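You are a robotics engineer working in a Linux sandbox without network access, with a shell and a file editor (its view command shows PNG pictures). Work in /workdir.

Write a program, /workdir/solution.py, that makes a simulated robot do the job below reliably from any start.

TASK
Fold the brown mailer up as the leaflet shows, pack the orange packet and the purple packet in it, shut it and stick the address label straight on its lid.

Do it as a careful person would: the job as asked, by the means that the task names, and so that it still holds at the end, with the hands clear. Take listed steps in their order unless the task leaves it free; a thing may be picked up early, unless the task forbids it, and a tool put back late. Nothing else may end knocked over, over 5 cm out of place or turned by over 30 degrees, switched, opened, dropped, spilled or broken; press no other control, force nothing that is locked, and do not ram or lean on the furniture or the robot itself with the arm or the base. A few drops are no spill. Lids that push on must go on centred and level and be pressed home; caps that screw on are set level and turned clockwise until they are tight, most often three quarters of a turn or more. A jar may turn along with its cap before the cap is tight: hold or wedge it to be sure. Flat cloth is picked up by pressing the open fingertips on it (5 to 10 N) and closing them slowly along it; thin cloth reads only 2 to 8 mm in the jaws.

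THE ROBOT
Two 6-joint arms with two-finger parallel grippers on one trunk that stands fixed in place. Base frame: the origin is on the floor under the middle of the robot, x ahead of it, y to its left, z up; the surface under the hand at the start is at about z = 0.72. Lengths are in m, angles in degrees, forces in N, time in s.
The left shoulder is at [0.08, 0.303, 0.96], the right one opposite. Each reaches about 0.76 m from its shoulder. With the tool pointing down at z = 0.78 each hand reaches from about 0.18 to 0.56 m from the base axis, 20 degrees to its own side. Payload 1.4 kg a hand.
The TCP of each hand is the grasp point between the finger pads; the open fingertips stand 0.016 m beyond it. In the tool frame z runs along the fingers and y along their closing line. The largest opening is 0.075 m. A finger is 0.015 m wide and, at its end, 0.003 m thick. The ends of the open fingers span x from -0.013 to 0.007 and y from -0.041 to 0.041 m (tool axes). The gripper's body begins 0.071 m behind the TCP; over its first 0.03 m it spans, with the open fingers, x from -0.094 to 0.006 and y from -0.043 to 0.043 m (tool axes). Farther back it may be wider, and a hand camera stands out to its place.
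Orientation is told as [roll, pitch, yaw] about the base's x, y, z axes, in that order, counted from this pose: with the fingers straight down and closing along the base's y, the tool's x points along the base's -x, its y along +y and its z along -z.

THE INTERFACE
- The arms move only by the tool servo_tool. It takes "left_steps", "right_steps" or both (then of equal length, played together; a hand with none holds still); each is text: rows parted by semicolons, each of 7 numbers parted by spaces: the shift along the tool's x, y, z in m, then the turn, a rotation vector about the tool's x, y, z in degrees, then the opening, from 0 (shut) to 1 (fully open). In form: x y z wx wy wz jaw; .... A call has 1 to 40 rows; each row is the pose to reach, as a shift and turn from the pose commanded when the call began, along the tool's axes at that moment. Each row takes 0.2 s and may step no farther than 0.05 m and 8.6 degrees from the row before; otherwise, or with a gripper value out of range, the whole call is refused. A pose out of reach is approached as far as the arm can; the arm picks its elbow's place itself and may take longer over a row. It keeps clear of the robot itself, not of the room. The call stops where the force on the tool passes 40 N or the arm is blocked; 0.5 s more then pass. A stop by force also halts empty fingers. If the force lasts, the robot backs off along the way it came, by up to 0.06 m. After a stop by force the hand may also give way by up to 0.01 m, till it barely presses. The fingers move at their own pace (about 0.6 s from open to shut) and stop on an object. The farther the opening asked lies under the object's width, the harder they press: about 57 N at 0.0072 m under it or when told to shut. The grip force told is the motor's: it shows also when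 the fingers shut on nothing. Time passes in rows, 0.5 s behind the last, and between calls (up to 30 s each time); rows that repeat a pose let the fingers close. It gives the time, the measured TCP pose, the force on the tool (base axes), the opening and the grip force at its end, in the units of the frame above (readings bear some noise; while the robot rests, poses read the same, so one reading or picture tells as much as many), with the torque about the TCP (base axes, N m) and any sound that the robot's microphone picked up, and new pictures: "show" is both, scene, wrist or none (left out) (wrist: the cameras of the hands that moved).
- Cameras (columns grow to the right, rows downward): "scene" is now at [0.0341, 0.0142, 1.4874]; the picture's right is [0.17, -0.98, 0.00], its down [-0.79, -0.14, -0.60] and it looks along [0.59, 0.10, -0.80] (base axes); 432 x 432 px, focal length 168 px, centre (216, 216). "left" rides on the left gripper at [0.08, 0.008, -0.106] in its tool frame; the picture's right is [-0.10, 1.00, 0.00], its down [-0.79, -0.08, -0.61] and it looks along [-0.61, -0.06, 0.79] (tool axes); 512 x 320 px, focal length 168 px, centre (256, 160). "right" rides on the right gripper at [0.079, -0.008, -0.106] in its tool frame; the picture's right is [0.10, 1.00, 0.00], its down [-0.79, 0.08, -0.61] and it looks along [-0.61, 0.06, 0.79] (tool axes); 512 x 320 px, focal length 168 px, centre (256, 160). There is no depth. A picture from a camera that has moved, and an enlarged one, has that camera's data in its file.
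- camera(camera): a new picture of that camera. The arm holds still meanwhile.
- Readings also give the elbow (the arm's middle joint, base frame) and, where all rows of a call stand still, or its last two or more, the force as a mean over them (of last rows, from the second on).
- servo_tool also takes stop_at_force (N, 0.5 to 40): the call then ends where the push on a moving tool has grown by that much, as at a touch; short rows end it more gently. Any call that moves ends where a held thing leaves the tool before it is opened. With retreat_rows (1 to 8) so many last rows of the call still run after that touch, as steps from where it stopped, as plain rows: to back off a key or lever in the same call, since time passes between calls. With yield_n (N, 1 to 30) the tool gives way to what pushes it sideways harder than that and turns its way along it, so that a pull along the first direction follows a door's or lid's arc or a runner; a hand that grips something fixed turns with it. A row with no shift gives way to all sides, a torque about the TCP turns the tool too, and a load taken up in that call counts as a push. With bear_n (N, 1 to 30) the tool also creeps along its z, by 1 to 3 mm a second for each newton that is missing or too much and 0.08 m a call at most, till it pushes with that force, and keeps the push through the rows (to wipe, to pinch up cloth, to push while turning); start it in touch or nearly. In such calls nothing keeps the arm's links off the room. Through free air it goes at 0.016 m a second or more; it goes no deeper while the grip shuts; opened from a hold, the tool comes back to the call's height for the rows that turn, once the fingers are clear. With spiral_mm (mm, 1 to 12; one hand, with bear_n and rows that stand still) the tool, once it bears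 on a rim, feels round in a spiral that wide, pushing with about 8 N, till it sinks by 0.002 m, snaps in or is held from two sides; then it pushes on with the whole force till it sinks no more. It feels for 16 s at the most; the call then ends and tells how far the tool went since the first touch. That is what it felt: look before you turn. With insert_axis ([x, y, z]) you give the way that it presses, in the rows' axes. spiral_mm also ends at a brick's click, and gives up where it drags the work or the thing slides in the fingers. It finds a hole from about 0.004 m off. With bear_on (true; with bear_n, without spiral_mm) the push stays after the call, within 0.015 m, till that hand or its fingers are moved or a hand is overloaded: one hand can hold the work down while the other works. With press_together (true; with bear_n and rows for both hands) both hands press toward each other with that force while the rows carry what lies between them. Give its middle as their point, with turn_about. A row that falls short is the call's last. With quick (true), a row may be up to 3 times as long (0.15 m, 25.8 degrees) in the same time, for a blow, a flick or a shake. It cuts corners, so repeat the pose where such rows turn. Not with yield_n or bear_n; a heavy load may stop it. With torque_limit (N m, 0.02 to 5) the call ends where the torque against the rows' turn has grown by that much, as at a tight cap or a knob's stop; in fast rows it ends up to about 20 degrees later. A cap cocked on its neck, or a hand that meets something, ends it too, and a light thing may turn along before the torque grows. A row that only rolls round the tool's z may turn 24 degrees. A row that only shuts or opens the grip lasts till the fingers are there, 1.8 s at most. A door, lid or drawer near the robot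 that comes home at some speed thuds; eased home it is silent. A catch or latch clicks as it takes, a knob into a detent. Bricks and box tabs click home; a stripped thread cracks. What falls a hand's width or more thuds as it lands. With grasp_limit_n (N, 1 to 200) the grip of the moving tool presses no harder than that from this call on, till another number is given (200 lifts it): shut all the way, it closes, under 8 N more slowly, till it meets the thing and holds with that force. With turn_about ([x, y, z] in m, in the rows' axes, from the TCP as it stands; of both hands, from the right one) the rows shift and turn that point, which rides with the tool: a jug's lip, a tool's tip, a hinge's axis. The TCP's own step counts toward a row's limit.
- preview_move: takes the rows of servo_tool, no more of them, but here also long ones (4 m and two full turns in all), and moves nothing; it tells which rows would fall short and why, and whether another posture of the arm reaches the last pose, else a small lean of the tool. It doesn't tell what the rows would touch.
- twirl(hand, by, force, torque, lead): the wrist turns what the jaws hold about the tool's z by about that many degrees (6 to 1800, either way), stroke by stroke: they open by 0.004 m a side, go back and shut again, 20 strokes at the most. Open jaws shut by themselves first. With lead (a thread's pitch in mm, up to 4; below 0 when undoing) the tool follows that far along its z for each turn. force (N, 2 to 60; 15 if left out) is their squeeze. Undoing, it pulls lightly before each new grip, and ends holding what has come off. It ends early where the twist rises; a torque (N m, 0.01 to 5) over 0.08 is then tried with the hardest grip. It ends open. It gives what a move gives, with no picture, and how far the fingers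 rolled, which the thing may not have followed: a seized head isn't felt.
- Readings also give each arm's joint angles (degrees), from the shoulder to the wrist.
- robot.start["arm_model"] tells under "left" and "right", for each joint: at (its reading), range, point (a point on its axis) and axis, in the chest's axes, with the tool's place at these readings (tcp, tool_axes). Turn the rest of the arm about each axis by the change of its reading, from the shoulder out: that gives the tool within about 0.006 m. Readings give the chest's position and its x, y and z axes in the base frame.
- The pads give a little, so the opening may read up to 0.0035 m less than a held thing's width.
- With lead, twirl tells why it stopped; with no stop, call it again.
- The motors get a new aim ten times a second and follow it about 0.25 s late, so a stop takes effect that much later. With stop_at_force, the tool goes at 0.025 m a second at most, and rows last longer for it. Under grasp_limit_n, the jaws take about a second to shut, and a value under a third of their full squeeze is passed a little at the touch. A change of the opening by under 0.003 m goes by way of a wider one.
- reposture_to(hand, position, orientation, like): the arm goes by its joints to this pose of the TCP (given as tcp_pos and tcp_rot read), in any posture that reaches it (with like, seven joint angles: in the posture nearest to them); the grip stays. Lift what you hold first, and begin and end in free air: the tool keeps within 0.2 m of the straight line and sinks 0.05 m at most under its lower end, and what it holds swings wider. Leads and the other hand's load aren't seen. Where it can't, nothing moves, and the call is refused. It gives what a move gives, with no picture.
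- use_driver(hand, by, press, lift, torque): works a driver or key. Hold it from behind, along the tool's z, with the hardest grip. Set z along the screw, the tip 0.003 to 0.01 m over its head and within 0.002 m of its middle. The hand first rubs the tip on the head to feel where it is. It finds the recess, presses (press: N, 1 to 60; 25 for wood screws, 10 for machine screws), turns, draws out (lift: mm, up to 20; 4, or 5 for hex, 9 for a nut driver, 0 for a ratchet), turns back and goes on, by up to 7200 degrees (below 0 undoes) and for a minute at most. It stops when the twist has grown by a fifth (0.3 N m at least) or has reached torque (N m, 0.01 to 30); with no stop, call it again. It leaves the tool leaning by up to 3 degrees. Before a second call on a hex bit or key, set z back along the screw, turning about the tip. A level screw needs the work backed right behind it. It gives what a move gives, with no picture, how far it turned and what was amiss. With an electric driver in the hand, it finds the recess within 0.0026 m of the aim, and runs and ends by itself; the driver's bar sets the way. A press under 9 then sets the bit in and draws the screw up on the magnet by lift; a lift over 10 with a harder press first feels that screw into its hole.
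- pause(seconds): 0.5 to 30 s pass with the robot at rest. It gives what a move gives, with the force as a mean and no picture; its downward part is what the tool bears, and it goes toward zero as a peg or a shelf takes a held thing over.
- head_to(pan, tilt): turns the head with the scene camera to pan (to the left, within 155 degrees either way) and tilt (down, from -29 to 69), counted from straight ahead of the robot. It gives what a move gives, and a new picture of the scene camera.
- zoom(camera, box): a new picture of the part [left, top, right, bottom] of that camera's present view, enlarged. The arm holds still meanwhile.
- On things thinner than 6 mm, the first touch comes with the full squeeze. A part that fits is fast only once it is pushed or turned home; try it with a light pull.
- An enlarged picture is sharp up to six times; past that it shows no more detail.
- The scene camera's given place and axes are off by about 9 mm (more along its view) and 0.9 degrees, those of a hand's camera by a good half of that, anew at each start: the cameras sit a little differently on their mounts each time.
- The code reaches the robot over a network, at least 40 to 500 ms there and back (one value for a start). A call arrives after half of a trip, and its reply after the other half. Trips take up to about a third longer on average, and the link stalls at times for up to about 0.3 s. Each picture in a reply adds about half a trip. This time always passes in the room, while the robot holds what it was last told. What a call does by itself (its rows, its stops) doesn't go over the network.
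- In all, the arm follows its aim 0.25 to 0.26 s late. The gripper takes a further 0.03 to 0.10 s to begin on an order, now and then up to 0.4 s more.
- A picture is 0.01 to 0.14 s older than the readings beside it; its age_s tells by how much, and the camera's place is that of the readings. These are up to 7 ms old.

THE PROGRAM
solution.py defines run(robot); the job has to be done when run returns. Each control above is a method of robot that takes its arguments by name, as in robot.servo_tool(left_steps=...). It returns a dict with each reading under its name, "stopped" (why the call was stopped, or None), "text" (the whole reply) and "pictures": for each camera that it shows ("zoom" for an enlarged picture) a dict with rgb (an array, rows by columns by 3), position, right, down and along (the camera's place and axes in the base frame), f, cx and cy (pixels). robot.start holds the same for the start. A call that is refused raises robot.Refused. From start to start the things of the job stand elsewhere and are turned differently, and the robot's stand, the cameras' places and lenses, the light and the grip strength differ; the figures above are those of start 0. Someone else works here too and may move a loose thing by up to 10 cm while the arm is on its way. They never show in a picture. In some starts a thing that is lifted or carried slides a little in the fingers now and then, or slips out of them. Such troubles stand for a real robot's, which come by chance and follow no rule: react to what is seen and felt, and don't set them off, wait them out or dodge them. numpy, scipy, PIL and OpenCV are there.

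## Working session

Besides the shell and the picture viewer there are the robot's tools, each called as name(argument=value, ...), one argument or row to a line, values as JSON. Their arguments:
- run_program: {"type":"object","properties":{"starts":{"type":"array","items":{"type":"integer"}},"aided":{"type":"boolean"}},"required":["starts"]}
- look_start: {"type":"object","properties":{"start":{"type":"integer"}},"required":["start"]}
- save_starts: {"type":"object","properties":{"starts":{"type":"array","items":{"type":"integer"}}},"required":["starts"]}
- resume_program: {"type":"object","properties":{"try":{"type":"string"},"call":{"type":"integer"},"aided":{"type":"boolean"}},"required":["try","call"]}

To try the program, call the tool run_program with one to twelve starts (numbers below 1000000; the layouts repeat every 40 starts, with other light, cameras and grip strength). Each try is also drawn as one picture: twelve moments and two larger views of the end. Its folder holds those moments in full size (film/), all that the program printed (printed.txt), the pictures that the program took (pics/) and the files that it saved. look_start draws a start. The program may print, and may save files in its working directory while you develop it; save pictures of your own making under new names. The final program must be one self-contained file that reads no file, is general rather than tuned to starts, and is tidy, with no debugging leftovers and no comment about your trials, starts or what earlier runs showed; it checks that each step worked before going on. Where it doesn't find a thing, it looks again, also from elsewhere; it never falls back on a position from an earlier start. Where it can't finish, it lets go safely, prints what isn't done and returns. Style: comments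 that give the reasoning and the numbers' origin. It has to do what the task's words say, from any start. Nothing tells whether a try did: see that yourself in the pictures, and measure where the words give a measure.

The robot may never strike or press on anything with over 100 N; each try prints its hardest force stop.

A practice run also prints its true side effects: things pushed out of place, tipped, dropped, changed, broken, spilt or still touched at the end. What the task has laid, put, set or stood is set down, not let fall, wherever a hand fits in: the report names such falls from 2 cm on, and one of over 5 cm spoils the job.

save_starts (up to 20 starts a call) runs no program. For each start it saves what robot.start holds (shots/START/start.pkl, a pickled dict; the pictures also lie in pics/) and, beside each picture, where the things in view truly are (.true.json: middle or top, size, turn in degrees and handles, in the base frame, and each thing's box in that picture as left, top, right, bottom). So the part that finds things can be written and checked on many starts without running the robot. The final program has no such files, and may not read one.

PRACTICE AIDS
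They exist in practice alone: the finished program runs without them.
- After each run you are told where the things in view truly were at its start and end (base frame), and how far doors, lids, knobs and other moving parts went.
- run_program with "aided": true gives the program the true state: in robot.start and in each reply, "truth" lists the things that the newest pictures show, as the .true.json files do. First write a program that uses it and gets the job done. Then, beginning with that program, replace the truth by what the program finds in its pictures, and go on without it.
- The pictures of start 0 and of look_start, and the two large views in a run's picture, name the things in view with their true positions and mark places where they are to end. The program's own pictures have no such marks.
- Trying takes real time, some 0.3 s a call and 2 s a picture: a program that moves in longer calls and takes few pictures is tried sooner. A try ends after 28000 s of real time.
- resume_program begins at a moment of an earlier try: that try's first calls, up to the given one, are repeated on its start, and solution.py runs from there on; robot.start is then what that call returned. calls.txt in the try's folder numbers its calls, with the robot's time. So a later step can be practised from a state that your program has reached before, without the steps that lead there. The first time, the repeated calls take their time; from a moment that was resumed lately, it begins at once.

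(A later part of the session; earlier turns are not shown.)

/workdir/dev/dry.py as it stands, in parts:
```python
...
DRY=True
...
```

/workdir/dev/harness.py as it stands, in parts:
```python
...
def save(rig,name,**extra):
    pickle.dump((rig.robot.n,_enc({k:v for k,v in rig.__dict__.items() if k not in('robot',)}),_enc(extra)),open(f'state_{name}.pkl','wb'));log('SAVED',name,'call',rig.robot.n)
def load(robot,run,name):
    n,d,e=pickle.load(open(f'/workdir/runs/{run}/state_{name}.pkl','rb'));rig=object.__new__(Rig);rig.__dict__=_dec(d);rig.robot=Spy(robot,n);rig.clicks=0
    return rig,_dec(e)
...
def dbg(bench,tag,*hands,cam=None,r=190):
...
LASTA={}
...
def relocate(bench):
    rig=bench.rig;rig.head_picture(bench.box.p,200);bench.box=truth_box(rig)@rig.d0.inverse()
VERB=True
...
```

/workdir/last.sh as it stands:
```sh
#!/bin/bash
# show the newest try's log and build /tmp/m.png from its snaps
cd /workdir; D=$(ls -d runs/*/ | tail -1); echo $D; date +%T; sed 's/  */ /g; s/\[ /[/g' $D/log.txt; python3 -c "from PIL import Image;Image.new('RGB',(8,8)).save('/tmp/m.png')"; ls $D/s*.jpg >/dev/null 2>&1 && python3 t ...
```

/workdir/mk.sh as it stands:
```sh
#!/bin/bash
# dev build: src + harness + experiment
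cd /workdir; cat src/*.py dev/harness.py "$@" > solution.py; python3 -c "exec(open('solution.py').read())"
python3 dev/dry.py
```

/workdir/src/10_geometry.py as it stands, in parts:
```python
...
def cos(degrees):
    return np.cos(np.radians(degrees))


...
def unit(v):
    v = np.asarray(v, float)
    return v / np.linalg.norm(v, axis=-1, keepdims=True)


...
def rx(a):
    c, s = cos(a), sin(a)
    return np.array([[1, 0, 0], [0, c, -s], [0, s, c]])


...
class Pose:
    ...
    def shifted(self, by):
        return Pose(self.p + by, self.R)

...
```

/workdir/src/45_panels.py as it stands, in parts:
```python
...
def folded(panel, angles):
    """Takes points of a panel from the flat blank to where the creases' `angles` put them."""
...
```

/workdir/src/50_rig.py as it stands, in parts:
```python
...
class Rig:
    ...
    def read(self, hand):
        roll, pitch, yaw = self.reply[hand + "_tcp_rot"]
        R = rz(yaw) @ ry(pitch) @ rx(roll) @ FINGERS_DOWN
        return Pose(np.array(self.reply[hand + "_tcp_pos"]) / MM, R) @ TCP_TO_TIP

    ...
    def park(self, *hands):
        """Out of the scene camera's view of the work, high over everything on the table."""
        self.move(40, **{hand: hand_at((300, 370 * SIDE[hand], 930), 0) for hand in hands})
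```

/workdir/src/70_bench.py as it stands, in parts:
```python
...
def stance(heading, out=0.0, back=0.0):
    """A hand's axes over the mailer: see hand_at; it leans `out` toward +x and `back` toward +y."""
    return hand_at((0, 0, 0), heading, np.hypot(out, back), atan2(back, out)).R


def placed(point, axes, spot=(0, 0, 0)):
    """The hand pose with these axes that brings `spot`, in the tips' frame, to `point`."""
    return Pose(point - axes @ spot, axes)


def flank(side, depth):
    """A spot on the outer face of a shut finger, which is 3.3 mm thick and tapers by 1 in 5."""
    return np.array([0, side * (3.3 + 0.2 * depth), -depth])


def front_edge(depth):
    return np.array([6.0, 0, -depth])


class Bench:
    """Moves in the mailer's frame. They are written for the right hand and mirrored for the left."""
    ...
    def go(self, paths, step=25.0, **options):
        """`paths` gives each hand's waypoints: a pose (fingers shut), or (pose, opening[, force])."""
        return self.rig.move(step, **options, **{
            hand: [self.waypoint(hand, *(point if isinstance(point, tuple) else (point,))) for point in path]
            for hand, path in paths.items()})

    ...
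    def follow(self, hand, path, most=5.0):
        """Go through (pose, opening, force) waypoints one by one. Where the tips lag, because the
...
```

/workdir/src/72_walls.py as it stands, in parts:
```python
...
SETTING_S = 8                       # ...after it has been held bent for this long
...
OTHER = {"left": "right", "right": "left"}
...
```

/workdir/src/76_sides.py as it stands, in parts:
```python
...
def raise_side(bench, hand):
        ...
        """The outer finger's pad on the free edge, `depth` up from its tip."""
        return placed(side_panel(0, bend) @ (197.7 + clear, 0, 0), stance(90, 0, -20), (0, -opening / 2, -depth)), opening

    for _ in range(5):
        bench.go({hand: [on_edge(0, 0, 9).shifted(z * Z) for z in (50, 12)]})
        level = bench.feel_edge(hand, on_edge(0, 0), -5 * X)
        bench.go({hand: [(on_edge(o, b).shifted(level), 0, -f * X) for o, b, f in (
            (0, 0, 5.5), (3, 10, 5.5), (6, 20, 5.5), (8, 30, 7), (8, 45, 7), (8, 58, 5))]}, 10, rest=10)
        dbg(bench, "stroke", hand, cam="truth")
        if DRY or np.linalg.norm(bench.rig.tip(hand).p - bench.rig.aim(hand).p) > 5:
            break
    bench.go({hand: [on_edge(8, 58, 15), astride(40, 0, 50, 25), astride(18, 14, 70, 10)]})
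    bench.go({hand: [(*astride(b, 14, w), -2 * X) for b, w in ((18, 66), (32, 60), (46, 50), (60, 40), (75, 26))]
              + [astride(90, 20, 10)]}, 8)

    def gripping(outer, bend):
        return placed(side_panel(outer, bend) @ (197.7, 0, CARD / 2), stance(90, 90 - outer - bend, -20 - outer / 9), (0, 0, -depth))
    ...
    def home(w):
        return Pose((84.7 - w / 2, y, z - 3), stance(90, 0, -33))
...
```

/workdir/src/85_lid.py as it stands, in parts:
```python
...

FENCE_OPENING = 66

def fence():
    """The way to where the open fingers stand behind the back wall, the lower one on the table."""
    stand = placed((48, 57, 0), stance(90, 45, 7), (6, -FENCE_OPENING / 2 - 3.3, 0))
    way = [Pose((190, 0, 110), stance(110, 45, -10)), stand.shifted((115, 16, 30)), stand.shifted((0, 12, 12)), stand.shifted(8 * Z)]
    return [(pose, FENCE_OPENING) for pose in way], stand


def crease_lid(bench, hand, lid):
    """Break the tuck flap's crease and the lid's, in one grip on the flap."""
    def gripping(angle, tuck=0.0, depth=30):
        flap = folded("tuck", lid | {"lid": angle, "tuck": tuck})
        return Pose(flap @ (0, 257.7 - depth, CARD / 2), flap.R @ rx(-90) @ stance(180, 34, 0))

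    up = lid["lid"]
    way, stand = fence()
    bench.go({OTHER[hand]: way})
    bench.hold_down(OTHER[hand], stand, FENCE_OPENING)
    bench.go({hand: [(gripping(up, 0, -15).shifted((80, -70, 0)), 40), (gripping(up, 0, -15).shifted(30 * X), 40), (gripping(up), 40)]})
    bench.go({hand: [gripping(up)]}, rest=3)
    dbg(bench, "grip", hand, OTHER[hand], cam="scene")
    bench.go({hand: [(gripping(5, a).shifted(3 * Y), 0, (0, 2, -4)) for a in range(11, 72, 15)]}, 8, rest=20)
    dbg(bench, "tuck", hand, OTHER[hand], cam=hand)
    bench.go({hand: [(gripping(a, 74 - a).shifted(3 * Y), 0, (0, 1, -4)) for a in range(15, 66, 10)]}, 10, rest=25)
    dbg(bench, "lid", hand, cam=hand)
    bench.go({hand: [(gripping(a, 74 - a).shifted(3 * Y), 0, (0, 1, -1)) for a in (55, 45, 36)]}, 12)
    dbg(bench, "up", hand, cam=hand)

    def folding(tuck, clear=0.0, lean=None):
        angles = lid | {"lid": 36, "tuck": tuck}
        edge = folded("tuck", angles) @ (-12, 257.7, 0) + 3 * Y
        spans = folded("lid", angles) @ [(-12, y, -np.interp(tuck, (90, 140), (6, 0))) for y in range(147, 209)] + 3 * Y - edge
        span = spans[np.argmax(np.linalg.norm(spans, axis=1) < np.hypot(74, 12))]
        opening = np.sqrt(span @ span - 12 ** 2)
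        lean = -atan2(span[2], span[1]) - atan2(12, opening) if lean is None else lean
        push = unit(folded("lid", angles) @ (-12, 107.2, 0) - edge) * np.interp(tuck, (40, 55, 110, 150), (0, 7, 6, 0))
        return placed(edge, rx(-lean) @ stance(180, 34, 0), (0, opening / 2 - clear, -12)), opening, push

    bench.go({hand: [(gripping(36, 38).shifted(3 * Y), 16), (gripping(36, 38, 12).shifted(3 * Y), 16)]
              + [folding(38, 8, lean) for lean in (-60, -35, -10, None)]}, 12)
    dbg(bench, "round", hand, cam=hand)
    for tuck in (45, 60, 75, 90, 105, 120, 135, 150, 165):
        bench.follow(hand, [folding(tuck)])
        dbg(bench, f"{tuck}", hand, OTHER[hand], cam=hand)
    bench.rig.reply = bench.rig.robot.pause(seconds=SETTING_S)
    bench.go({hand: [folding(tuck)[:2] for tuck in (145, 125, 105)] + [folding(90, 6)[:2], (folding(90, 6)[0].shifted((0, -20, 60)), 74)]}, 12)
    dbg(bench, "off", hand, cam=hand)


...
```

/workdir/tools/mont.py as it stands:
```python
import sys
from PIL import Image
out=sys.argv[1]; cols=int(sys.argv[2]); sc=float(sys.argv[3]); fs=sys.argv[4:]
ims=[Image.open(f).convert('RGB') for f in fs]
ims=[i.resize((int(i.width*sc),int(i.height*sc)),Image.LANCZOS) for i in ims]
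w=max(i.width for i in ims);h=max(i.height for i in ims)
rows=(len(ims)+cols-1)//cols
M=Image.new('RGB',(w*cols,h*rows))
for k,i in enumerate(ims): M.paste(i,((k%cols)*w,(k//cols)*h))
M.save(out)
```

View /tmp/m.png

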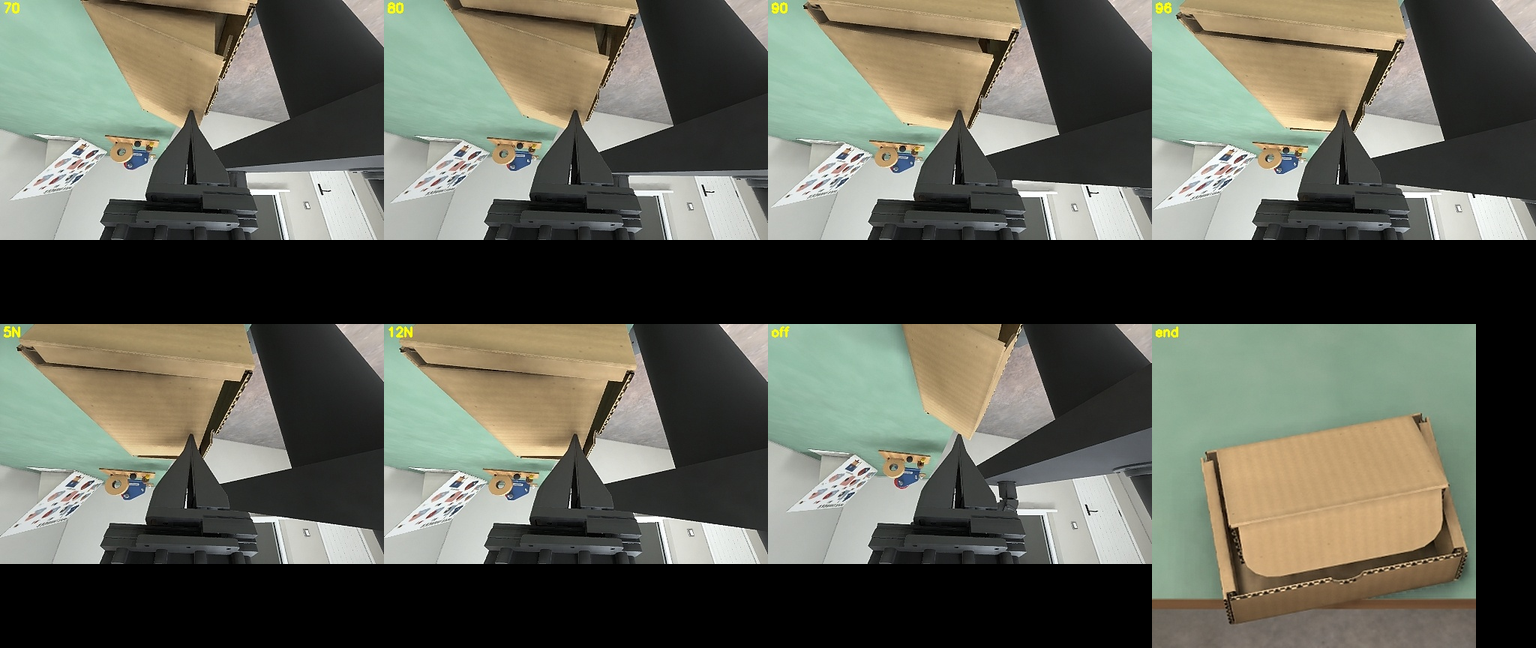

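```bash
cd /workdir && python3 - <<'EOF'
s=open('src/85_lid.py').read()
i=s.index("    for tuck in (45, 60")
s=s[:i]+'''    bench.follow(hand, [folding(tuck) for tuck in (45, 60, 80, 100, 120)])
    bench.rig.reply = bench.rig.robot.pause(seconds=SETTING_S)
    dbg(bench, "most", hand, cam=hand)
    bench.go({hand: [folding(tuck)[:2] for tuck in (105, 85, 70)] + [folding(60, 6)[:2], (folding(60, 6, 0)[0].shifted(45 * Z), 74)]}, 12)
    dbg(bench, "off", hand, cam=hand)


def shut_lid(bench, hand, lid):
    """Steer the flap in behind the front wall with a fingertip on its face, then press the lid home."""
    def on_flap(angle, tuck, push=0.0, down=0.0):
        spot = folded("tuck", lid | {"lid": angle, "tuck": tuck}) @ (-12, 235, 0)
        force = push * unit(folded("back", lid) @ (-12, 107.2, 0) - spot) - down * Z
        return placed(spot, rx(np.interp(angle, (35, 60), (0, 26))) @ stance(180, 30, 0), flank(-1, 0) + front_edge(0)), 0, force

    def on_lid(angle, down=0.0):
        return placed(folded("lid", lid | {"lid": angle}) @ (0, 195, 0), stance(180, 30, -8), front_edge(0)), 0, -down * Z

    start = on_flap(lid["lid"], lid["tuck"])[0]
    bench.go({hand: [start.shifted(35 * Z), start.shifted(10 * Z)]})
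    for w in ((38, 76, 3, 2), (45, 92, 6, 2), (52, 108, 7, 2), (58, 118, 7, 2), (66, 117, 7, 2), (74, 108, 5, 2)):
        bench.follow(hand, [on_flap(*w)])
        dbg(bench, f"{w[:2]}", hand, cam=hand)
    bench.go({hand: [on_flap(75, 98, 2, 1)]}, 5, rest=25)
    dbg(bench, "rest", hand, cam=hand)
    away = on_flap(75, 75)[0]
    bench.go({hand: [away, away.shifted((0, -5, 45))]}, 8)
    dbg(bench, "away", hand, cam=hand)
    bench.go({hand: [on_lid(60)]}, 15)
    bench.go({hand: [on_lid(75), on_lid(85, 3), on_lid(93, 5)]}, 7)
    dbg(bench, "5N", hand, cam=hand)
    bench.go({hand: [on_lid(93, 12)]}, 7, rest=35)
    dbg(bench, "12N", hand, cam=hand)
    bench.go({hand: [on_lid(92), on_lid(60)]}, 7)
    dbg(bench, "off", hand, cam=hand)


'''
s=s.replace(', cam="scene")',', cam="truth")')
for t in ('"tuck", hand, OTHER[hand]','"lid", hand','"up", hand'): s=s.replace(t+', cam=hand',t+', cam="truth"')
open('src/85_lid.py','w').write(s)
EOF
cat > dev/e2.py <<'EOF'


def main(robot):
    global VERB;VERB=False
    rig,e=load(robot,'085_start1','packed');bench=Bench(rig,e['B'])
    crease_lid(bench,'right',{'back':85,'lid':2});relocate(bench)
    save(rig,'tuck',B=bench.box)
    shut_lid(bench,'right',{'back':88,'lid':LASTA.get('Lid',33),'tuck':LASTA.get('Tk',70)})
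    way,stand=fence();bench.go({'left':[(stand,66)]+way[::-1]})
    rig.park('left','right');rig.reply=rig.robot.pause(seconds=30)
    dbg(bench,'end',cam='scene',r=120)
    save(rig,'shut',B=bench.box)
EOF
./mk.sh dev/e2.py
```

```text
{'right': (1, 'joint', 3, 10)} crease_lid:bench.go({hand: [(gripping(a, 74 - a).shifted(3 * Y), 0, (0, 1, -4)) f
{'right': (1, 'joint', 3, 0)} crease_lid:bench.go({hand: [(gripping(a, 74 - a).shifted(3 * Y), 0, (0, 1, -1)) f
dry done
```

resume_program(
  try="085_start1",
  call=367,
  aided=true,
)

```text
start 1: the program ran to its end; ended at 960 s after 74 calls; force stops 0; side effects: none; picture: runs/090_start1/film.png
truly, at the start (base frame, m): brown mailer middle [0.414, -0.024, 0.721], turned -91.0 degrees; orange packet middle [0.505, 0.259, 0.728], turned 54.0 degrees; brown mailer inside top [0.418, -0.024, 0.723], turned -91.0 degrees; purple packet middle [0.601, 0.2, 0.728], turned 85.0 degrees; address label middle [0.459, -0.368, 0.795], turned -84.0 degrees; brown mailer right front ear middle [0.333, -0.125, 0.721], turned to -0.0 degrees (shut 90.0, open 0.0); pin cap middle [0.38, 0.535, 0.738], turned -47.0 degrees; brown mailer right wall top middle [0.412, -0.166, 0.721], turned to 0.0 degrees (shut 90.0, open 0.0); brown mailer right outer wall middle [0.412, -0.135, 0.721], turned to -0.0 degrees (shut 90.0, open 0.0); brown mailer right inner wall middle [0.411, -0.196, 0.721], turned to 0.0 degrees (shut 90.0, open 0.0); brown mailer front wall middle [0.334, -0.023, 0.721], turned to 0.0 degrees (shut 90.0, open 0.0); wooden hub middle [0.39, 0.615, 0.746], turned -118.0 degrees; axle cap middle [0.445, 0.534, 0.742], turned 81.0 degrees; brown mailer right back ear middle [0.491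, -0.128, 0.721], turned to 0.0 degrees (shut 90.0, open 0.0); bobbin cradle middle [0.465, 0.58, 0.73], turned -90.0 degrees; brown mailer back wall middle [0.494, -0.025, 0.721], turned to -0.0 degrees (shut 90.0, open 0.0)
truly, at the end (base frame, m): brown mailer middle [0.367, -0.009, 0.721], turned -78.0 degrees; orange packet middle [0.378, -0.007, 0.731], turned -85.0 degrees; brown mailer inside top [0.371, -0.008, 0.723], turned -78.0 degrees; purple packet middle [0.381, -0.012, 0.747], turned 95.0 degrees; address label middle [0.459, -0.368, 0.795], turned -84.0 degrees; label feeder middle [0.507, -0.363, 0.757], turned -84.0 degrees; axle cap middle [0.445, 0.534, 0.742], turned 81.0 degrees; brown mailer right wall top middle [0.384, -0.088, 0.777], turned to 82.8 degrees (shut 90.0, open 0.0); brown mailer right lid wing middle [0.383, -0.077, 0.79], turned to 96.4 degrees (shut 90.0, open 0.0); wooden hub middle [0.39, 0.615, 0.746], turned -118.0 degrees; brown mailer right front ear middle [0.354, -0.094, 0.749], turned to 89.4 degrees (shut 90.0, open 0.0); brown mailer right outer wall middle [0.385, -0.091, 0.749], turned to 89.5 degrees (shut 90.0, open 0.0); brown mailer left wall top middle [0.351, 0.069, 0.777], turned to 80.2 degrees (shut 90.0, open 0.0); brown mailer right inner wall middle [0.383, -0.084, 0.75], turned to 96.4 degrees (shut 90.0, open 0.0); brown mailer left lid wing middle [0.353, 0.059, 0.79], turned to 95.2 degrees (shut 90.0, open 0.0); bobbin cradle middle [0.465, 0.58, 0.73], turned -90.0 degrees
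truly, parts that move: brown mailer right front ear turns from 90 (shut) to 0 (open) degrees: -0 at the start, -0 to 89.4 on the way, 89.4 at the end; brown mailer right wall top turns from 90 (shut) to 0 (open) degrees: 0 at the start, 0 to 82.8 on the way, 82.8 at the end; brown mailer right outer wall turns from 90 (shut) to 0 (open) degrees: -0 at the start, -0 to 89.5 on the way, 89.5 at the end; brown mailer right inner wall turns from 90 (shut) to 0 (open) degrees: 0 at the start, 0 to 96.4 on the way, 96.4 at the end; brown mailer front wall turns from 90 (shut) to 0 (open) degrees: 0 at the start, 0 to 88.4 on the way, 87.7 at the end; brown mailer right back ear turns from 90 (shut) to 0 (open) degrees: 0 at the start, 0 to 89.4 on the way, 89.4 at the end; brown mailer back wall turns from 90 (shut) to 0 (open) degrees: -0 at the start, -0 to 88.3 on the way, 88.2 at the end; brown mailer left wall top turns from 90 (shut) to 0 (open) degrees: 80.2 at the start, 80.2 to 80.2 on the way, 80.2 at the end
```

```bash
cd /workdir && ./last.sh 4 0.6
```

```text
runs/090_start1/
22:05:50
#372 t814 grip d[-0 -1 0] B=85 F=88 Li=99 Lid=2 Lo=90 Lt=80 Lw=96 Rbe=89 Ri=96 Rt=83 Rw=97 Tk=-1 |r [1.7 62.5 169.6] e[2 -1 -7] F[1 -6 0] w2.1 |l [25.1 62.5 17.3] e[-23 2 33] F[0 0 20] w64.9
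#374 t821 tuck d[1 -0 1] tilt3 Lbe=89 Lfe=89 Lid=8 Tk=70 |r [2.2 43. 161.1] e[-3 5 16] F[1 0 7] w2.1 |l [25.1 62.6 17.4] e[-23 2 33] F[0 0 20] w64.9
 ! limit right 26 of 37
#376 t830 lid d[-0 3 1] B=88 Lid=64 Rfe=89 Tk=6 |r [1.2 -48.5 111.4] e[-4 2 14] F[-1 0 5] w2.2
#378 t832 up d[-1 4 1] tilt2 Lid=37 Tk=35 |r [1.6 -11. 147.7] e[0 -1 1] F[-1 -3 0] w2.2
#380 t838 round d[-1 3 2] Tk=27 |r [-16.5 -15.8 136.6] e[2 -2 -6] F[3 -8 -1] w73.9
 ! 394 stopped in row 1 (right hand): the held thing left the tool; the commanded pose is now the measured one
#398 t865 most d[-4 -6 -3] tilt20 Lid=42 Tk=49 |r [-19.9 19.2 94.6] e[0 5 0] F[-1 2 1] w60.1
#400 t868 off d[-4 -9 -3] Lid=29 Tk=24 |r [-18.4 -11.1 176.8] e[0 -1 -2] F[1 3 0] w72.8
SAVED tuck call 401
#406 t874 (38, 76) d[-3 5 -3] Lid=51 Tk=26 |r [-16.7 -31.6 131.6] e[1 2 0] F[-2 2 0]
#410 t878 (45, 92) d[-4 8 -2] tilt1 Lid=60 |r [-15.8 -33.4 115.4] e[0 5 1] F[2 -3 -1]
#414 t882 (52, 108) d[-3 13 -1] tilt2 Lid=69 |r [-16.1 -31.7 101.1] e[-1 5 2] F[-2 3 -1]
#418 t886 (58, 118) d[-3 13 -1] tilt1 Lid=75 |r [-16.6 -33.2 90.5] e[0 5 3] F[4 -1 1]
#422 t890 (66, 117) d[-3 13 -1] Lid=82 |r [-18. -36.4 79.2] e[-1 5 3] F[0 3 2]
#426 t893 (74, 108) d[-4 11 -1] tilt4 Lid=89 Tk=24 |r [-17.1 -43.8 65.5] e[-2 8 6] F[-2 4 2]
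#428 t900 rest d[-5 11 0] |r [-17.5 -44.3 66.1] e[-1 4 2] F[0 0 0]
#430 t903 away d[-5 11 0] Lid=65 |r [-17.1 -66.9 110.8] e[0 0 0] F[1 1 -2]
#433 t908 5N d[-1 14 3] Lid=91 Tk=3 |r [-2.3 -37.4 59.5] e[-5 4 7] F[5 -6 20]
#435 t917 12N d[-1 14 3] |r [-1.2 -38.3 56.6] e[-14 15 14] F[4 -3 26]
#437 t921 off d[-2 14 3] Lid=66 Tk=15 |r [-5.7 -19.7 105.1] e[-1 0 -2] F[-1 1 -2]
#441 t960 end d[1 3 4] Ro=90
SAVED shut call 441
```

View /tmp/m.png

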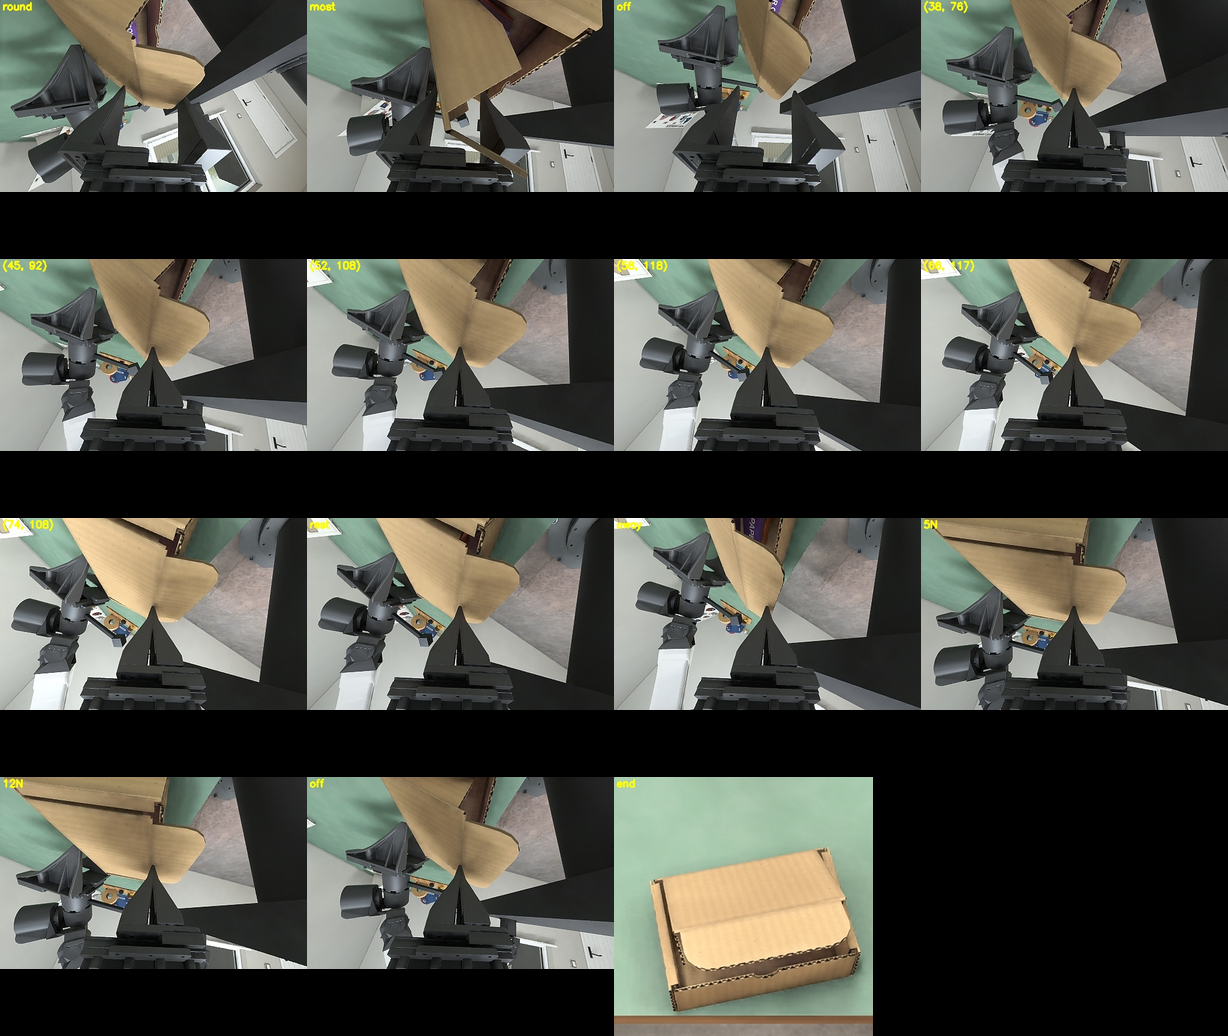

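```bash
cd /workdir && python3 - <<'EOF'
s=open('src/85_lid.py').read()
i=s.index("    def folding(");j=s.index("def shut_lid")
s=s[:i]+'''    bench.go({hand: [(gripping(36, 38, depth).shifted(3 * Y), 24) for depth in (30, 30, -14)]}, 15)
    dbg(bench, "off", hand, cam=hand)


def fold_tuck(bench, hand, lid):
    """Push the flap's edge toward the lid's hinge: that bends the flap without shutting the lid."""
    def on_edge(angle, tuck, push=0.0, clear=0.0):
        edge = folded("tuck", lid | {"lid": angle, "tuck": tuck}) @ (-12, 257.7 + clear, 0)
        way = unit(folded("back", lid) @ (-12, 107.2, 0) - edge)
        lean = min(20, 252 - lid["back"] - angle - tuck)
        return placed(edge, rx(-lean) @ stance(180, 34, 0), flank(-1, 9)), 0, push * (way - 0.2 * Z)

    start = on_edge(lid["lid"], lid["tuck"], clear=14)[0]
    bench.go({hand: [start]}, 15)
    dbg(bench, "start", hand, cam=hand)
    for tuck in np.linspace(lid["tuck"], 120, 7)[1:]:
        bench.follow(hand, [on_edge(np.interp(tuck, (lid["tuck"], 70), (lid["lid"], 46)), tuck, 7)])
        dbg(bench, f"{tuck:.0f}", hand, cam=hand)
    bench.rig.reply = bench.rig.robot.pause(seconds=SETTING_S)
    end = on_edge(42, 55, clear=10)[0]
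    bench.go({hand: [on_edge(44, tuck) for tuck in (105, 85, 70)] + [end, end.shifted(50 * Z)]}, 12)
    dbg(bench, "off", hand, cam=hand)


'''+s[j:]
s=s.replace("FENCE_OPENING = 66","FENCE_OPENING = 70")
open('src/85_lid.py','w').write(s)
EOF
cat > dev/e2.py <<'EOF'


def main(robot):
    global VERB;VERB=False
    rig,e=load(robot,'085_start1','packed');bench=Bench(rig,e['B'])
    crease_lid(bench,'right',{'back':85,'lid':2});relocate(bench)
    save(rig,'creased',B=bench.box)
    fold_tuck(bench,'right',{'back':LASTA.get('B',88),'lid':LASTA.get('Lid',36),'tuck':LASTA.get('Tk',27)});relocate(bench)
    save(rig,'tuck',B=bench.box)
    assert DRY or LASTA['Tk']>55
    shut_lid(bench,'right',{'back':88,'lid':LASTA.get('Lid',33),'tuck':LASTA.get('Tk',70)})
    way,stand=fence();bench.go({'left':[(stand,70)]+way[::-1]})
    rig.park('left','right');rig.reply=rig.robot.pause(seconds=30)
    dbg(bench,'end',cam='scene',r=120)
    save(rig,'shut',B=bench.box)
EOF
sed -i 's/for w in ((38, 76, 3, 2), (45, 92, 6, 2), (52, 108, 7, 2)/for w in ((45, 78, 3, 2), (49, 92, 6, 2), (53, 108, 7, 2)/' src/85_lid.py
./mk.sh dev/e2.py
```

```text
{'right': (1, 'joint', 3, 10)} crease_lid:bench.go({hand: [(gripping(a, 74 - a).shifted(3 * Y), 0, (0, 1, -4)) f
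{'right': (1, 'joint', 3, 0)} crease_lid:bench.go({hand: [(gripping(a, 74 - a).shifted(3 * Y), 0, (0, 1, -1)) f
dry done
```

resume_program(
  try="085_start1",
  call=367,
  aided=true,
)

```text
start 1: the program ran to its end; ended at 968 s after 84 calls; force stops 0; side effects: none; picture: runs/091_start1/film.png
truly, at the start (base frame, m): brown mailer middle [0.414, -0.024, 0.721], turned -91.0 degrees; orange packet middle [0.505, 0.259, 0.728], turned 54.0 degrees; brown mailer inside top [0.418, -0.024, 0.723], turned -91.0 degrees; purple packet middle [0.601, 0.2, 0.728], turned 85.0 degrees; address label middle [0.459, -0.368, 0.795], turned -84.0 degrees; brown mailer right front ear middle [0.333, -0.125, 0.721], turned to -0.0 degrees (shut 90.0, open 0.0); pin cap middle [0.38, 0.535, 0.738], turned -47.0 degrees; brown mailer right wall top middle [0.412, -0.166, 0.721], turned to 0.0 degrees (shut 90.0, open 0.0); brown mailer right outer wall middle [0.412, -0.135, 0.721], turned to -0.0 degrees (shut 90.0, open 0.0); brown mailer right inner wall middle [0.411, -0.196, 0.721], turned to 0.0 degrees (shut 90.0, open 0.0); brown mailer front wall middle [0.334, -0.023, 0.721], turned to 0.0 degrees (shut 90.0, open 0.0); wooden hub middle [0.39, 0.615, 0.746], turned -118.0 degrees; axle cap middle [0.445, 0.534, 0.742], turned 81.0 degrees; brown mailer right back ear middle [0.491, -0.128, 0.721], turned to 0.0 degrees (shut 90.0, open 0.0); bobbin cradle middle [0.465, 0.58, 0.73], turned -90.0 degrees; brown mailer back wall middle [0.494, -0.025, 0.721], turned to -0.0 degrees (shut 90.0, open 0.0)
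truly, at the end (base frame, m): brown mailer middle [0.389, -0.015, 0.721], turned -60.0 degrees; orange packet middle [0.391, -0.014, 0.731], turned -61.0 degrees; brown mailer inside top [0.392, -0.013, 0.723], turned -60.0 degrees; purple packet middle [0.393, -0.019, 0.747], turned 121.0 degrees; address label middle [0.459, -0.368, 0.795], turned -84.0 degrees; label feeder middle [0.507, -0.363, 0.757], turned -84.0 degrees; axle cap middle [0.445, 0.534, 0.742], turned 81.0 degrees; wooden hub middle [0.39, 0.615, 0.746], turned -118.0 degrees; bobbin cradle middle [0.465, 0.58, 0.73], turned -90.0 degrees; brown mailer right front ear middle [0.403, -0.099, 0.748], turned to 89.4 degrees (shut 90.0, open 0.0); brown mailer right lid wing middle [0.435, -0.068, 0.814], turned to 96.4 degrees (shut 90.0, open 0.0); brown mailer left lid wing middle [0.365, 0.052, 0.814], turned to 95.3 degrees (shut 90.0, open 0.0); brown mailer right wall top middle [0.429, -0.084, 0.777], turned to 82.8 degrees (shut 90.0, open 0.0); brown mailer tuck flap middle [0.375, -0.023, 0.865], turned to 69.7 degrees (shut 90.0, open 0.0); brown mailer left wall top middle [0.348, 0.054, 0.777], turned to 80.2 degrees (shut 90.0, open 0.0); brown mailer right outer wall middle [0.431, -0.087, 0.749], turned to 89.5 degrees (shut 90.0, open 0.0)
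truly, parts that move: brown mailer right front ear turns from 90 (shut) to 0 (open) degrees: -0 at the start, -0 to 89.4 on the way, 89.4 at the end; brown mailer right wall top turns from 90 (shut) to 0 (open) degrees: 0 at the start, 0 to 82.8 on the way, 82.8 at the end; brown mailer right outer wall turns from 90 (shut) to 0 (open) degrees: -0 at the start, -0 to 89.5 on the way, 89.5 at the end; brown mailer right inner wall turns from 90 (shut) to 0 (open) degrees: 0 at the start, 0 to 96.4 on the way, 96.4 at the end; brown mailer front wall turns from 90 (shut) to 0 (open) degrees: 0 at the start, 0 to 88.4 on the way, 88.2 at the end; brown mailer right back ear turns from 90 (shut) to 0 (open) degrees: 0 at the start, 0 to 89.4 on the way, 89.4 at the end; brown mailer back wall turns from 90 (shut) to 0 (open) degrees: -0 at the start, -0 to 88.6 on the way, 88.5 at the end; brown mailer left wall top turns from 90 (shut) to 0 (open) degrees: 80.2 at the start, 80.2 to 80.2 on the way, 80.2 at the end
```

```bash
cd /workdir && ./last.sh 5 0.6
```

```text
runs/091_start1/
22:12:27
#372 t814 grip d[-0 -1 0] B=85 F=88 Li=99 Lid=3 Lo=90 Lt=80 Lw=96 Rbe=89 Ri=96 Rt=83 Rw=97 Tk=-2 |r [0.8 61.5 169.1] e[1 -2 -7] F[1 0 2] w2.0 |l [23.7 62.1 18.6] e[-23 2 33] F[2 0 21] w68.9
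#374 t821 tuck d[1 -0 1] tilt2 Lbe=89 Lfe=89 Lid=8 Tk=70 |r [2.3 43.2 160.7] e[-3 5 16] F[1 0 7] w2.0 |l [23.7 62.1 18.6] e[-23 2 33] F[1 1 20] w68.9
 ! limit right 26 of 37
#376 t830 lid d[-1 3 1] B=89 Lid=63 Rfe=89 Tk=5 |r [1.2 -48.5 110.9] e[-4 2 14] F[0 -1 2] w2.2
#378 t832 up d[-1 3 1] tilt2 Lid=38 Tk=34 |r [1.3 -11.2 147.6] e[0 -1 1] F[-1 -3 0] w2.2
#380 t835 off d[-1 3 1] Lid=36 Tk=26 |r [-1.1 -51.1 160.6] e[-1 0 -5] F[-1 3 -5] w24.1
SAVED creased call 381
#383 t839 start d[0 0 -0] |r [-16.5 -66.6 162.3] e[1 -1 -4] F[2 -8 -2]
#387 t843 42 d[1 1 1] tilt1 Tk=47 |r [-15.6 -58.3 136.1] e[3 -10 -2] F[1 -5 0]
#391 t847 57 d[1 1 1] tilt1 Lid=40 Tk=64 |r [-15.3 -63.8 114.6] e[4 -12 -5] F[1 -1 0]
#395 t851 73 d[1 2 1] tilt1 Lid=42 Tk=81 |r [-15.2 -61.8 96.7] e[5 -10 -5] F[2 -6 1]
#399 t855 89 d[1 2 2] tilt1 Tk=96 |r [-15.6 -55.1 86.6] e[5 -10 -5] F[1 -4 0]
#403 t859 104 d[1 2 2] tilt2 Lid=44 Tk=103 |r [-15.7 -46.9 80.1] e[6 -24 -4] F[1 -3 3]
#407 t863 120 d[2 3 2] tilt1 Lid=42 Tk=120 |r [-15.5 -30.4 72.2] e[5 -9 -8] F[-3 5 -1]
#410 t876 off d[1 3 2] Lid=36 Tk=70 |r [-16.1 -79.2 167.5] e[1 -1 -7] F[0 0 -3]
SAVED tuck call 411
#416 t882 (45, 78) d[-0 -1 0] Lid=44 Tk=86 |r [-15.5 -40.9 117. ] e[3 -7 -8] F[0 0 -3]
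#420 t886 (49, 92) d[-0 -1 1] tilt1 Lid=42 Tk=104 |r [-16. -38.2 106.2] e[3 -7 -8] F[2 -5 0]
#424 t890 (53, 108) d[-2 -1 0] tilt1 Lid=38 Tk=109 |r [-16.6 -36.3 95.8] e[3 -8 -8] F[1 0 2]
#428 t893 (58, 118) d[-2 -1 0] tilt1 Lid=36 Tk=104 |r [-15. -35.2 87.5] e[5 -7 -8] F[-1 3 -2]
#432 t897 (66, 117) d[-1 -1 0] tilt1 Lid=32 Tk=84 |r [-15.9 -39.8 74.8] e[4 -3 -6] F[-1 1 1]
#436 t901 (74, 108) d[-1 -1 1] Tk=70 |r [-16.3 -47.4 61.7] e[4 -4 -5] F[2 -4 2]
#438 t908 rest d[-1 -1 1] |r [-13.7 -51.6 59.7] e[3 -4 -5] F[-1 2 -1]
#440 t911 away d[-1 -1 1] |r [-16.3 -69.8 106. ] e[1 -2 -5] F[0 0 -3]
#443 t916 5N d[5 -1 9] Lid=45 Tk=106 |r [4.5 -52.3 48.3] e[4 -10 -4] F[3 -5 6]
#445 t925 12N d[5 -1 9] |r [5.8 -53.6 45.7] e[-4 0 2] F[0 -1 13]
#447 t928 off d[3 -7 8] tilt7 Lid=23 Tk=96 |r [-1.8 -25.9 98.1] e[3 -6 -9] F[-1 -2 -2]
#451 t967 end d[9 7 16] Ro=90 Tk=70
SAVED shut call 451
```

View /tmp/m.png

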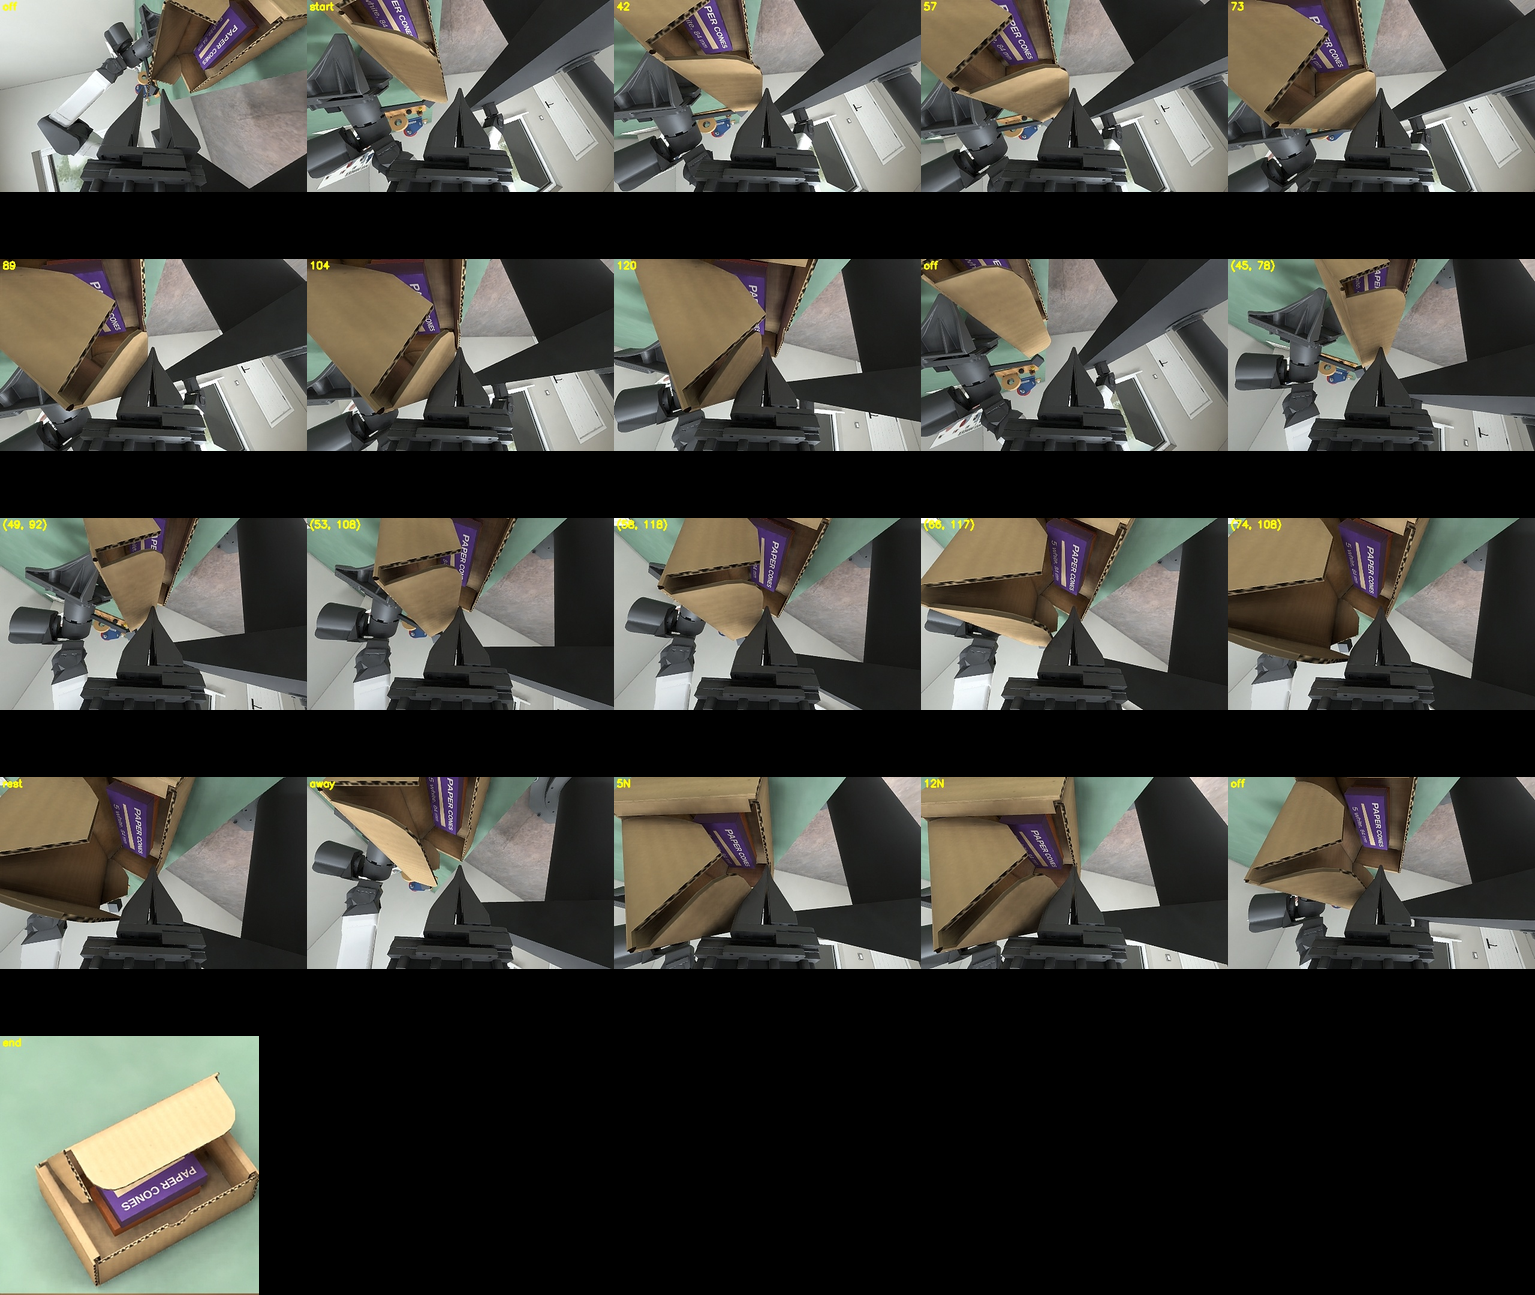

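```bash
cd /workdir && python3 - <<'EOF'
s=open('src/85_lid.py').read()
j=s.index("def shut_lid")
s=s[:j]+'''def shut_lid(bench, hand, lid):
    """The front fingertip steers the flap in behind the front wall while the rear one lowers the lid."""
    def fingers(y, z, opening, lean, push=0.0, down=0.0):
        pose = placed((-12, y + hinge, z), rx(lean) @ stance(180, 30, 0), (6, opening / 2, 0))
        return pose, opening, np.array((0, push, -down))

    hinge = 54.7 * cos(lid["back"]) - 2
    bench.go({hand: [fingers(-36, 175, 46, 0), fingers(-36, 145, 46, 0)]})
    for w in ((-38, 119, 46, 0, 2, 3), (-37, 101, 46, 8, 3, 5), (-36, 80, 46, 16, 4, 5), (-38, 70, 46, 19, 4, 5), (-42, 62, 46, 20, 3, 5)):
        bench.follow(hand, [fingers(*w)])
        dbg(bench, f"{w[:2]}", hand, cam=hand)
    for w in ((-62, 67, 62, 10, 0, 4), (-78, 64, 72, 5, 0, 4), (-86, 57, 72, 0, 0, 6), (-86, 57, 72, 0, 0, 12)):
        bench.go({hand: [fingers(*w)]}, 7, rest=3)
        dbg(bench, f"{w[:2]}", hand, cam=hand)
    bench.rig.reply = bench.rig.robot.pause(seconds=SETTING_S)
    bench.go({hand: [fingers(-86, 58, 72, 0), fingers(-86, 120, 72, 0)]}, 10)
    dbg(bench, "off", hand, cam=hand)


'''
open('src/85_lid.py','w').write(s)
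EOF
cat > dev/e2.py <<'EOF'


def main(robot):
    global VERB;VERB=False
    rig,e=load(robot,'091_start1','tuck');bench=Bench(rig,e['B'])
    shut_lid(bench,'right',{'back':88})
    way,stand=fence();bench.go({'left':[(stand.shifted(10*Y),70)]+way[-2::-1]})
    rig.park('left','right');dbg(bench,'parked',cam='scene',r=120);rig.reply=rig.robot.pause(seconds=30)
    dbg(bench,'end',cam='scene',r=120)
    save(rig,'shut',B=bench.box)
EOF
./mk.sh dev/e2.py
```

```text
dry done
```

resume_program(
  try="091_start1",
  call=411,
  aided=true,
)

```text
start 1: the program ran to its end; ended at 959 s after 36 calls; force stops 0; side effects: none; picture: runs/092_start1/film.png
truly, at the start (base frame, m): brown mailer middle [0.414, -0.024, 0.721], turned -91.0 degrees; orange packet middle [0.505, 0.259, 0.728], turned 54.0 degrees; brown mailer inside top [0.418, -0.024, 0.723], turned -91.0 degrees; purple packet middle [0.601, 0.2, 0.728], turned 85.0 degrees; address label middle [0.459, -0.368, 0.795], turned -84.0 degrees; brown mailer right front ear middle [0.333, -0.125, 0.721], turned to -0.0 degrees (shut 90.0, open 0.0); pin cap middle [0.38, 0.535, 0.738], turned -47.0 degrees; brown mailer right wall top middle [0.412, -0.166, 0.721], turned to 0.0 degrees (shut 90.0, open 0.0); brown mailer right outer wall middle [0.412, -0.135, 0.721], turned to -0.0 degrees (shut 90.0, open 0.0); brown mailer right inner wall middle [0.411, -0.196, 0.721], turned to 0.0 degrees (shut 90.0, open 0.0); brown mailer front wall middle [0.334, -0.023, 0.721], turned to 0.0 degrees (shut 90.0, open 0.0); wooden hub middle [0.39, 0.615, 0.746], turned -118.0 degrees; axle cap middle [0.445, 0.534, 0.742], turned 81.0 degrees; brown mailer right back ear middle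 [0.491, -0.128, 0.721], turned to 0.0 degrees (shut 90.0, open 0.0); bobbin cradle middle [0.465, 0.58, 0.73], turned -90.0 degrees; brown mailer back wall middle [0.494, -0.025, 0.721], turned to -0.0 degrees (shut 90.0, open 0.0)
truly, at the end (base frame, m): brown mailer middle [0.367, -0.011, 0.721], turned -74.0 degrees; purple packet middle [0.369, -0.017, 0.747], turned 107.0 degrees; address label middle [0.459, -0.368, 0.795], turned -84.0 degrees; label feeder middle [0.507, -0.363, 0.757], turned -84.0 degrees; axle cap middle [0.445, 0.534, 0.742], turned 81.0 degrees; wooden hub middle [0.39, 0.615, 0.746], turned -118.0 degrees; brown mailer right wall top middle [0.389, -0.088, 0.777], turned to 82.8 degrees (shut 90.0, open 0.0); brown mailer right front ear middle [0.36, -0.097, 0.748], turned to 89.4 degrees (shut 90.0, open 0.0); bobbin cradle middle [0.465, 0.58, 0.73], turned -90.0 degrees; brown mailer right outer wall middle [0.39, -0.092, 0.749], turned to 89.5 degrees (shut 90.0, open 0.0); brown mailer left wall top middle [0.345, 0.066, 0.777], turned to 80.2 degrees (shut 90.0, open 0.0); brown mailer right inner wall middle [0.388, -0.085, 0.75], turned to 96.4 degrees (shut 90.0, open 0.0); brown mailer right lid wing middle [0.389, -0.078, 0.754], turned to 96.4 degrees (shut 90.0, open 0.0); brown mailer left outer wall middle [0.344, 0.069, 0.749], turned to 89.6 degrees (shut 90.0, open 0.0); brown mailer right back ear middle [0.418, -0.08, 0.748], turned to 89.4 degrees (shut 90.0, open 0.0); brown mailer left inner wall middle [0.346, 0.062, 0.751], turned to 99.0 degrees (shut 90.0, open 0.0)
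truly, parts that move: brown mailer right front ear turns from 90 (shut) to 0 (open) degrees: -0 at the start, -0 to 89.4 on the way, 89.4 at the end; brown mailer right wall top turns from 90 (shut) to 0 (open) degrees: 0 at the start, 0 to 82.8 on the way, 82.8 at the end; brown mailer right outer wall turns from 90 (shut) to 0 (open) degrees: -0 at the start, -0 to 89.5 on the way, 89.5 at the end; brown mailer right inner wall turns from 90 (shut) to 0 (open) degrees: 0 at the start, 0 to 96.4 on the way, 96.4 at the end; brown mailer front wall turns from 90 (shut) to 0 (open) degrees: 0 at the start, 0 to 88.4 on the way, 88.3 at the end; brown mailer right back ear turns from 90 (shut) to 0 (open) degrees: 0 at the start, 0 to 89.4 on the way, 89.4 at the end; brown mailer back wall turns from 90 (shut) to 0 (open) degrees: -0 at the start, -0 to 89.4 on the way, 89.4 at the end; brown mailer left wall top turns from 90 (shut) to 0 (open) degrees: 80.2 at the start, 80.2 to 80.2 on the way, 80.2 at the end
```

```bash
cd /workdir && ./last.sh 4 0.7
```

```text
runs/092_start1/
22:18:30
#416 t882 (-38, 119) d[1 -0 1] B=89 F=88 Lfe=89 Li=99 Lid=41 Lo=90 Lt=80 Lw=95 Rbe=89 Rt=83 Rw=96 Tk=88 |r [-16.8 -14.3 118.6] e[4 -7 -7] F[1 -2 -1] w46.1
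#420 t886 (-37, 101) d[1 -0 1] Lid=50 Tk=102 |r [-14.7 -16.4 101.3] e[4 -14 -10] F[1 -2 0] w46.6
#424 t890 (-36, 80) d[0 0 1] Lid=62 Ri=96 Tk=113 |r [-14.3 -16.9 84.3] e[5 -16 -12] F[0 2 -1] w46.5
#428 t894 (-38, 70) d[0 0 1] Tk=123 |r [-15.4 -15. 76.5] e[2 -2 -5] F[-2 3 0] w46.0
#431 t897 (-42, 62) d[0 0 1] Lid=68 Tk=121 |r [-15.5 -18.3 71.3] e[-1 5 2] F[-1 3 3] w46.3
#433 t900 (-62, 67) d[0 -3 1] Lid=70 Tk=100 |r [-14.3 -28.5 70.8] e[-2 11 2] F[1 -3 4] w62.3
#435 t902 (-78, 64) d[0 -8 2] Lid=79 Rfe=89 Tk=97 |r [-13.8 -38.9 64.7] e[-1 9 0] F[-1 2 4] w71.9
#437 t904 (-86, 57) d[-0 -13 2] Lid=93 Tk=86 |r [-12.8 -47.4 55.2] e[-2 9 2] F[2 -3 8] w71.6
#439 t907 (-86, 57) d[-0 -13 2] |r [-11.3 -48.3 53.7] e[-8 14 7] F[0 -1 18] w71.5
#442 t919 off d[-0 -13 2] |r [-14. -51.5 115.8] e[3 -1 -7] F[0 1 -3] w71.6
#445 t927 parked d[-0 -13 2] Ro=90
#447 t958 end d[-0 -13 2] 
SAVED shut call 447
```

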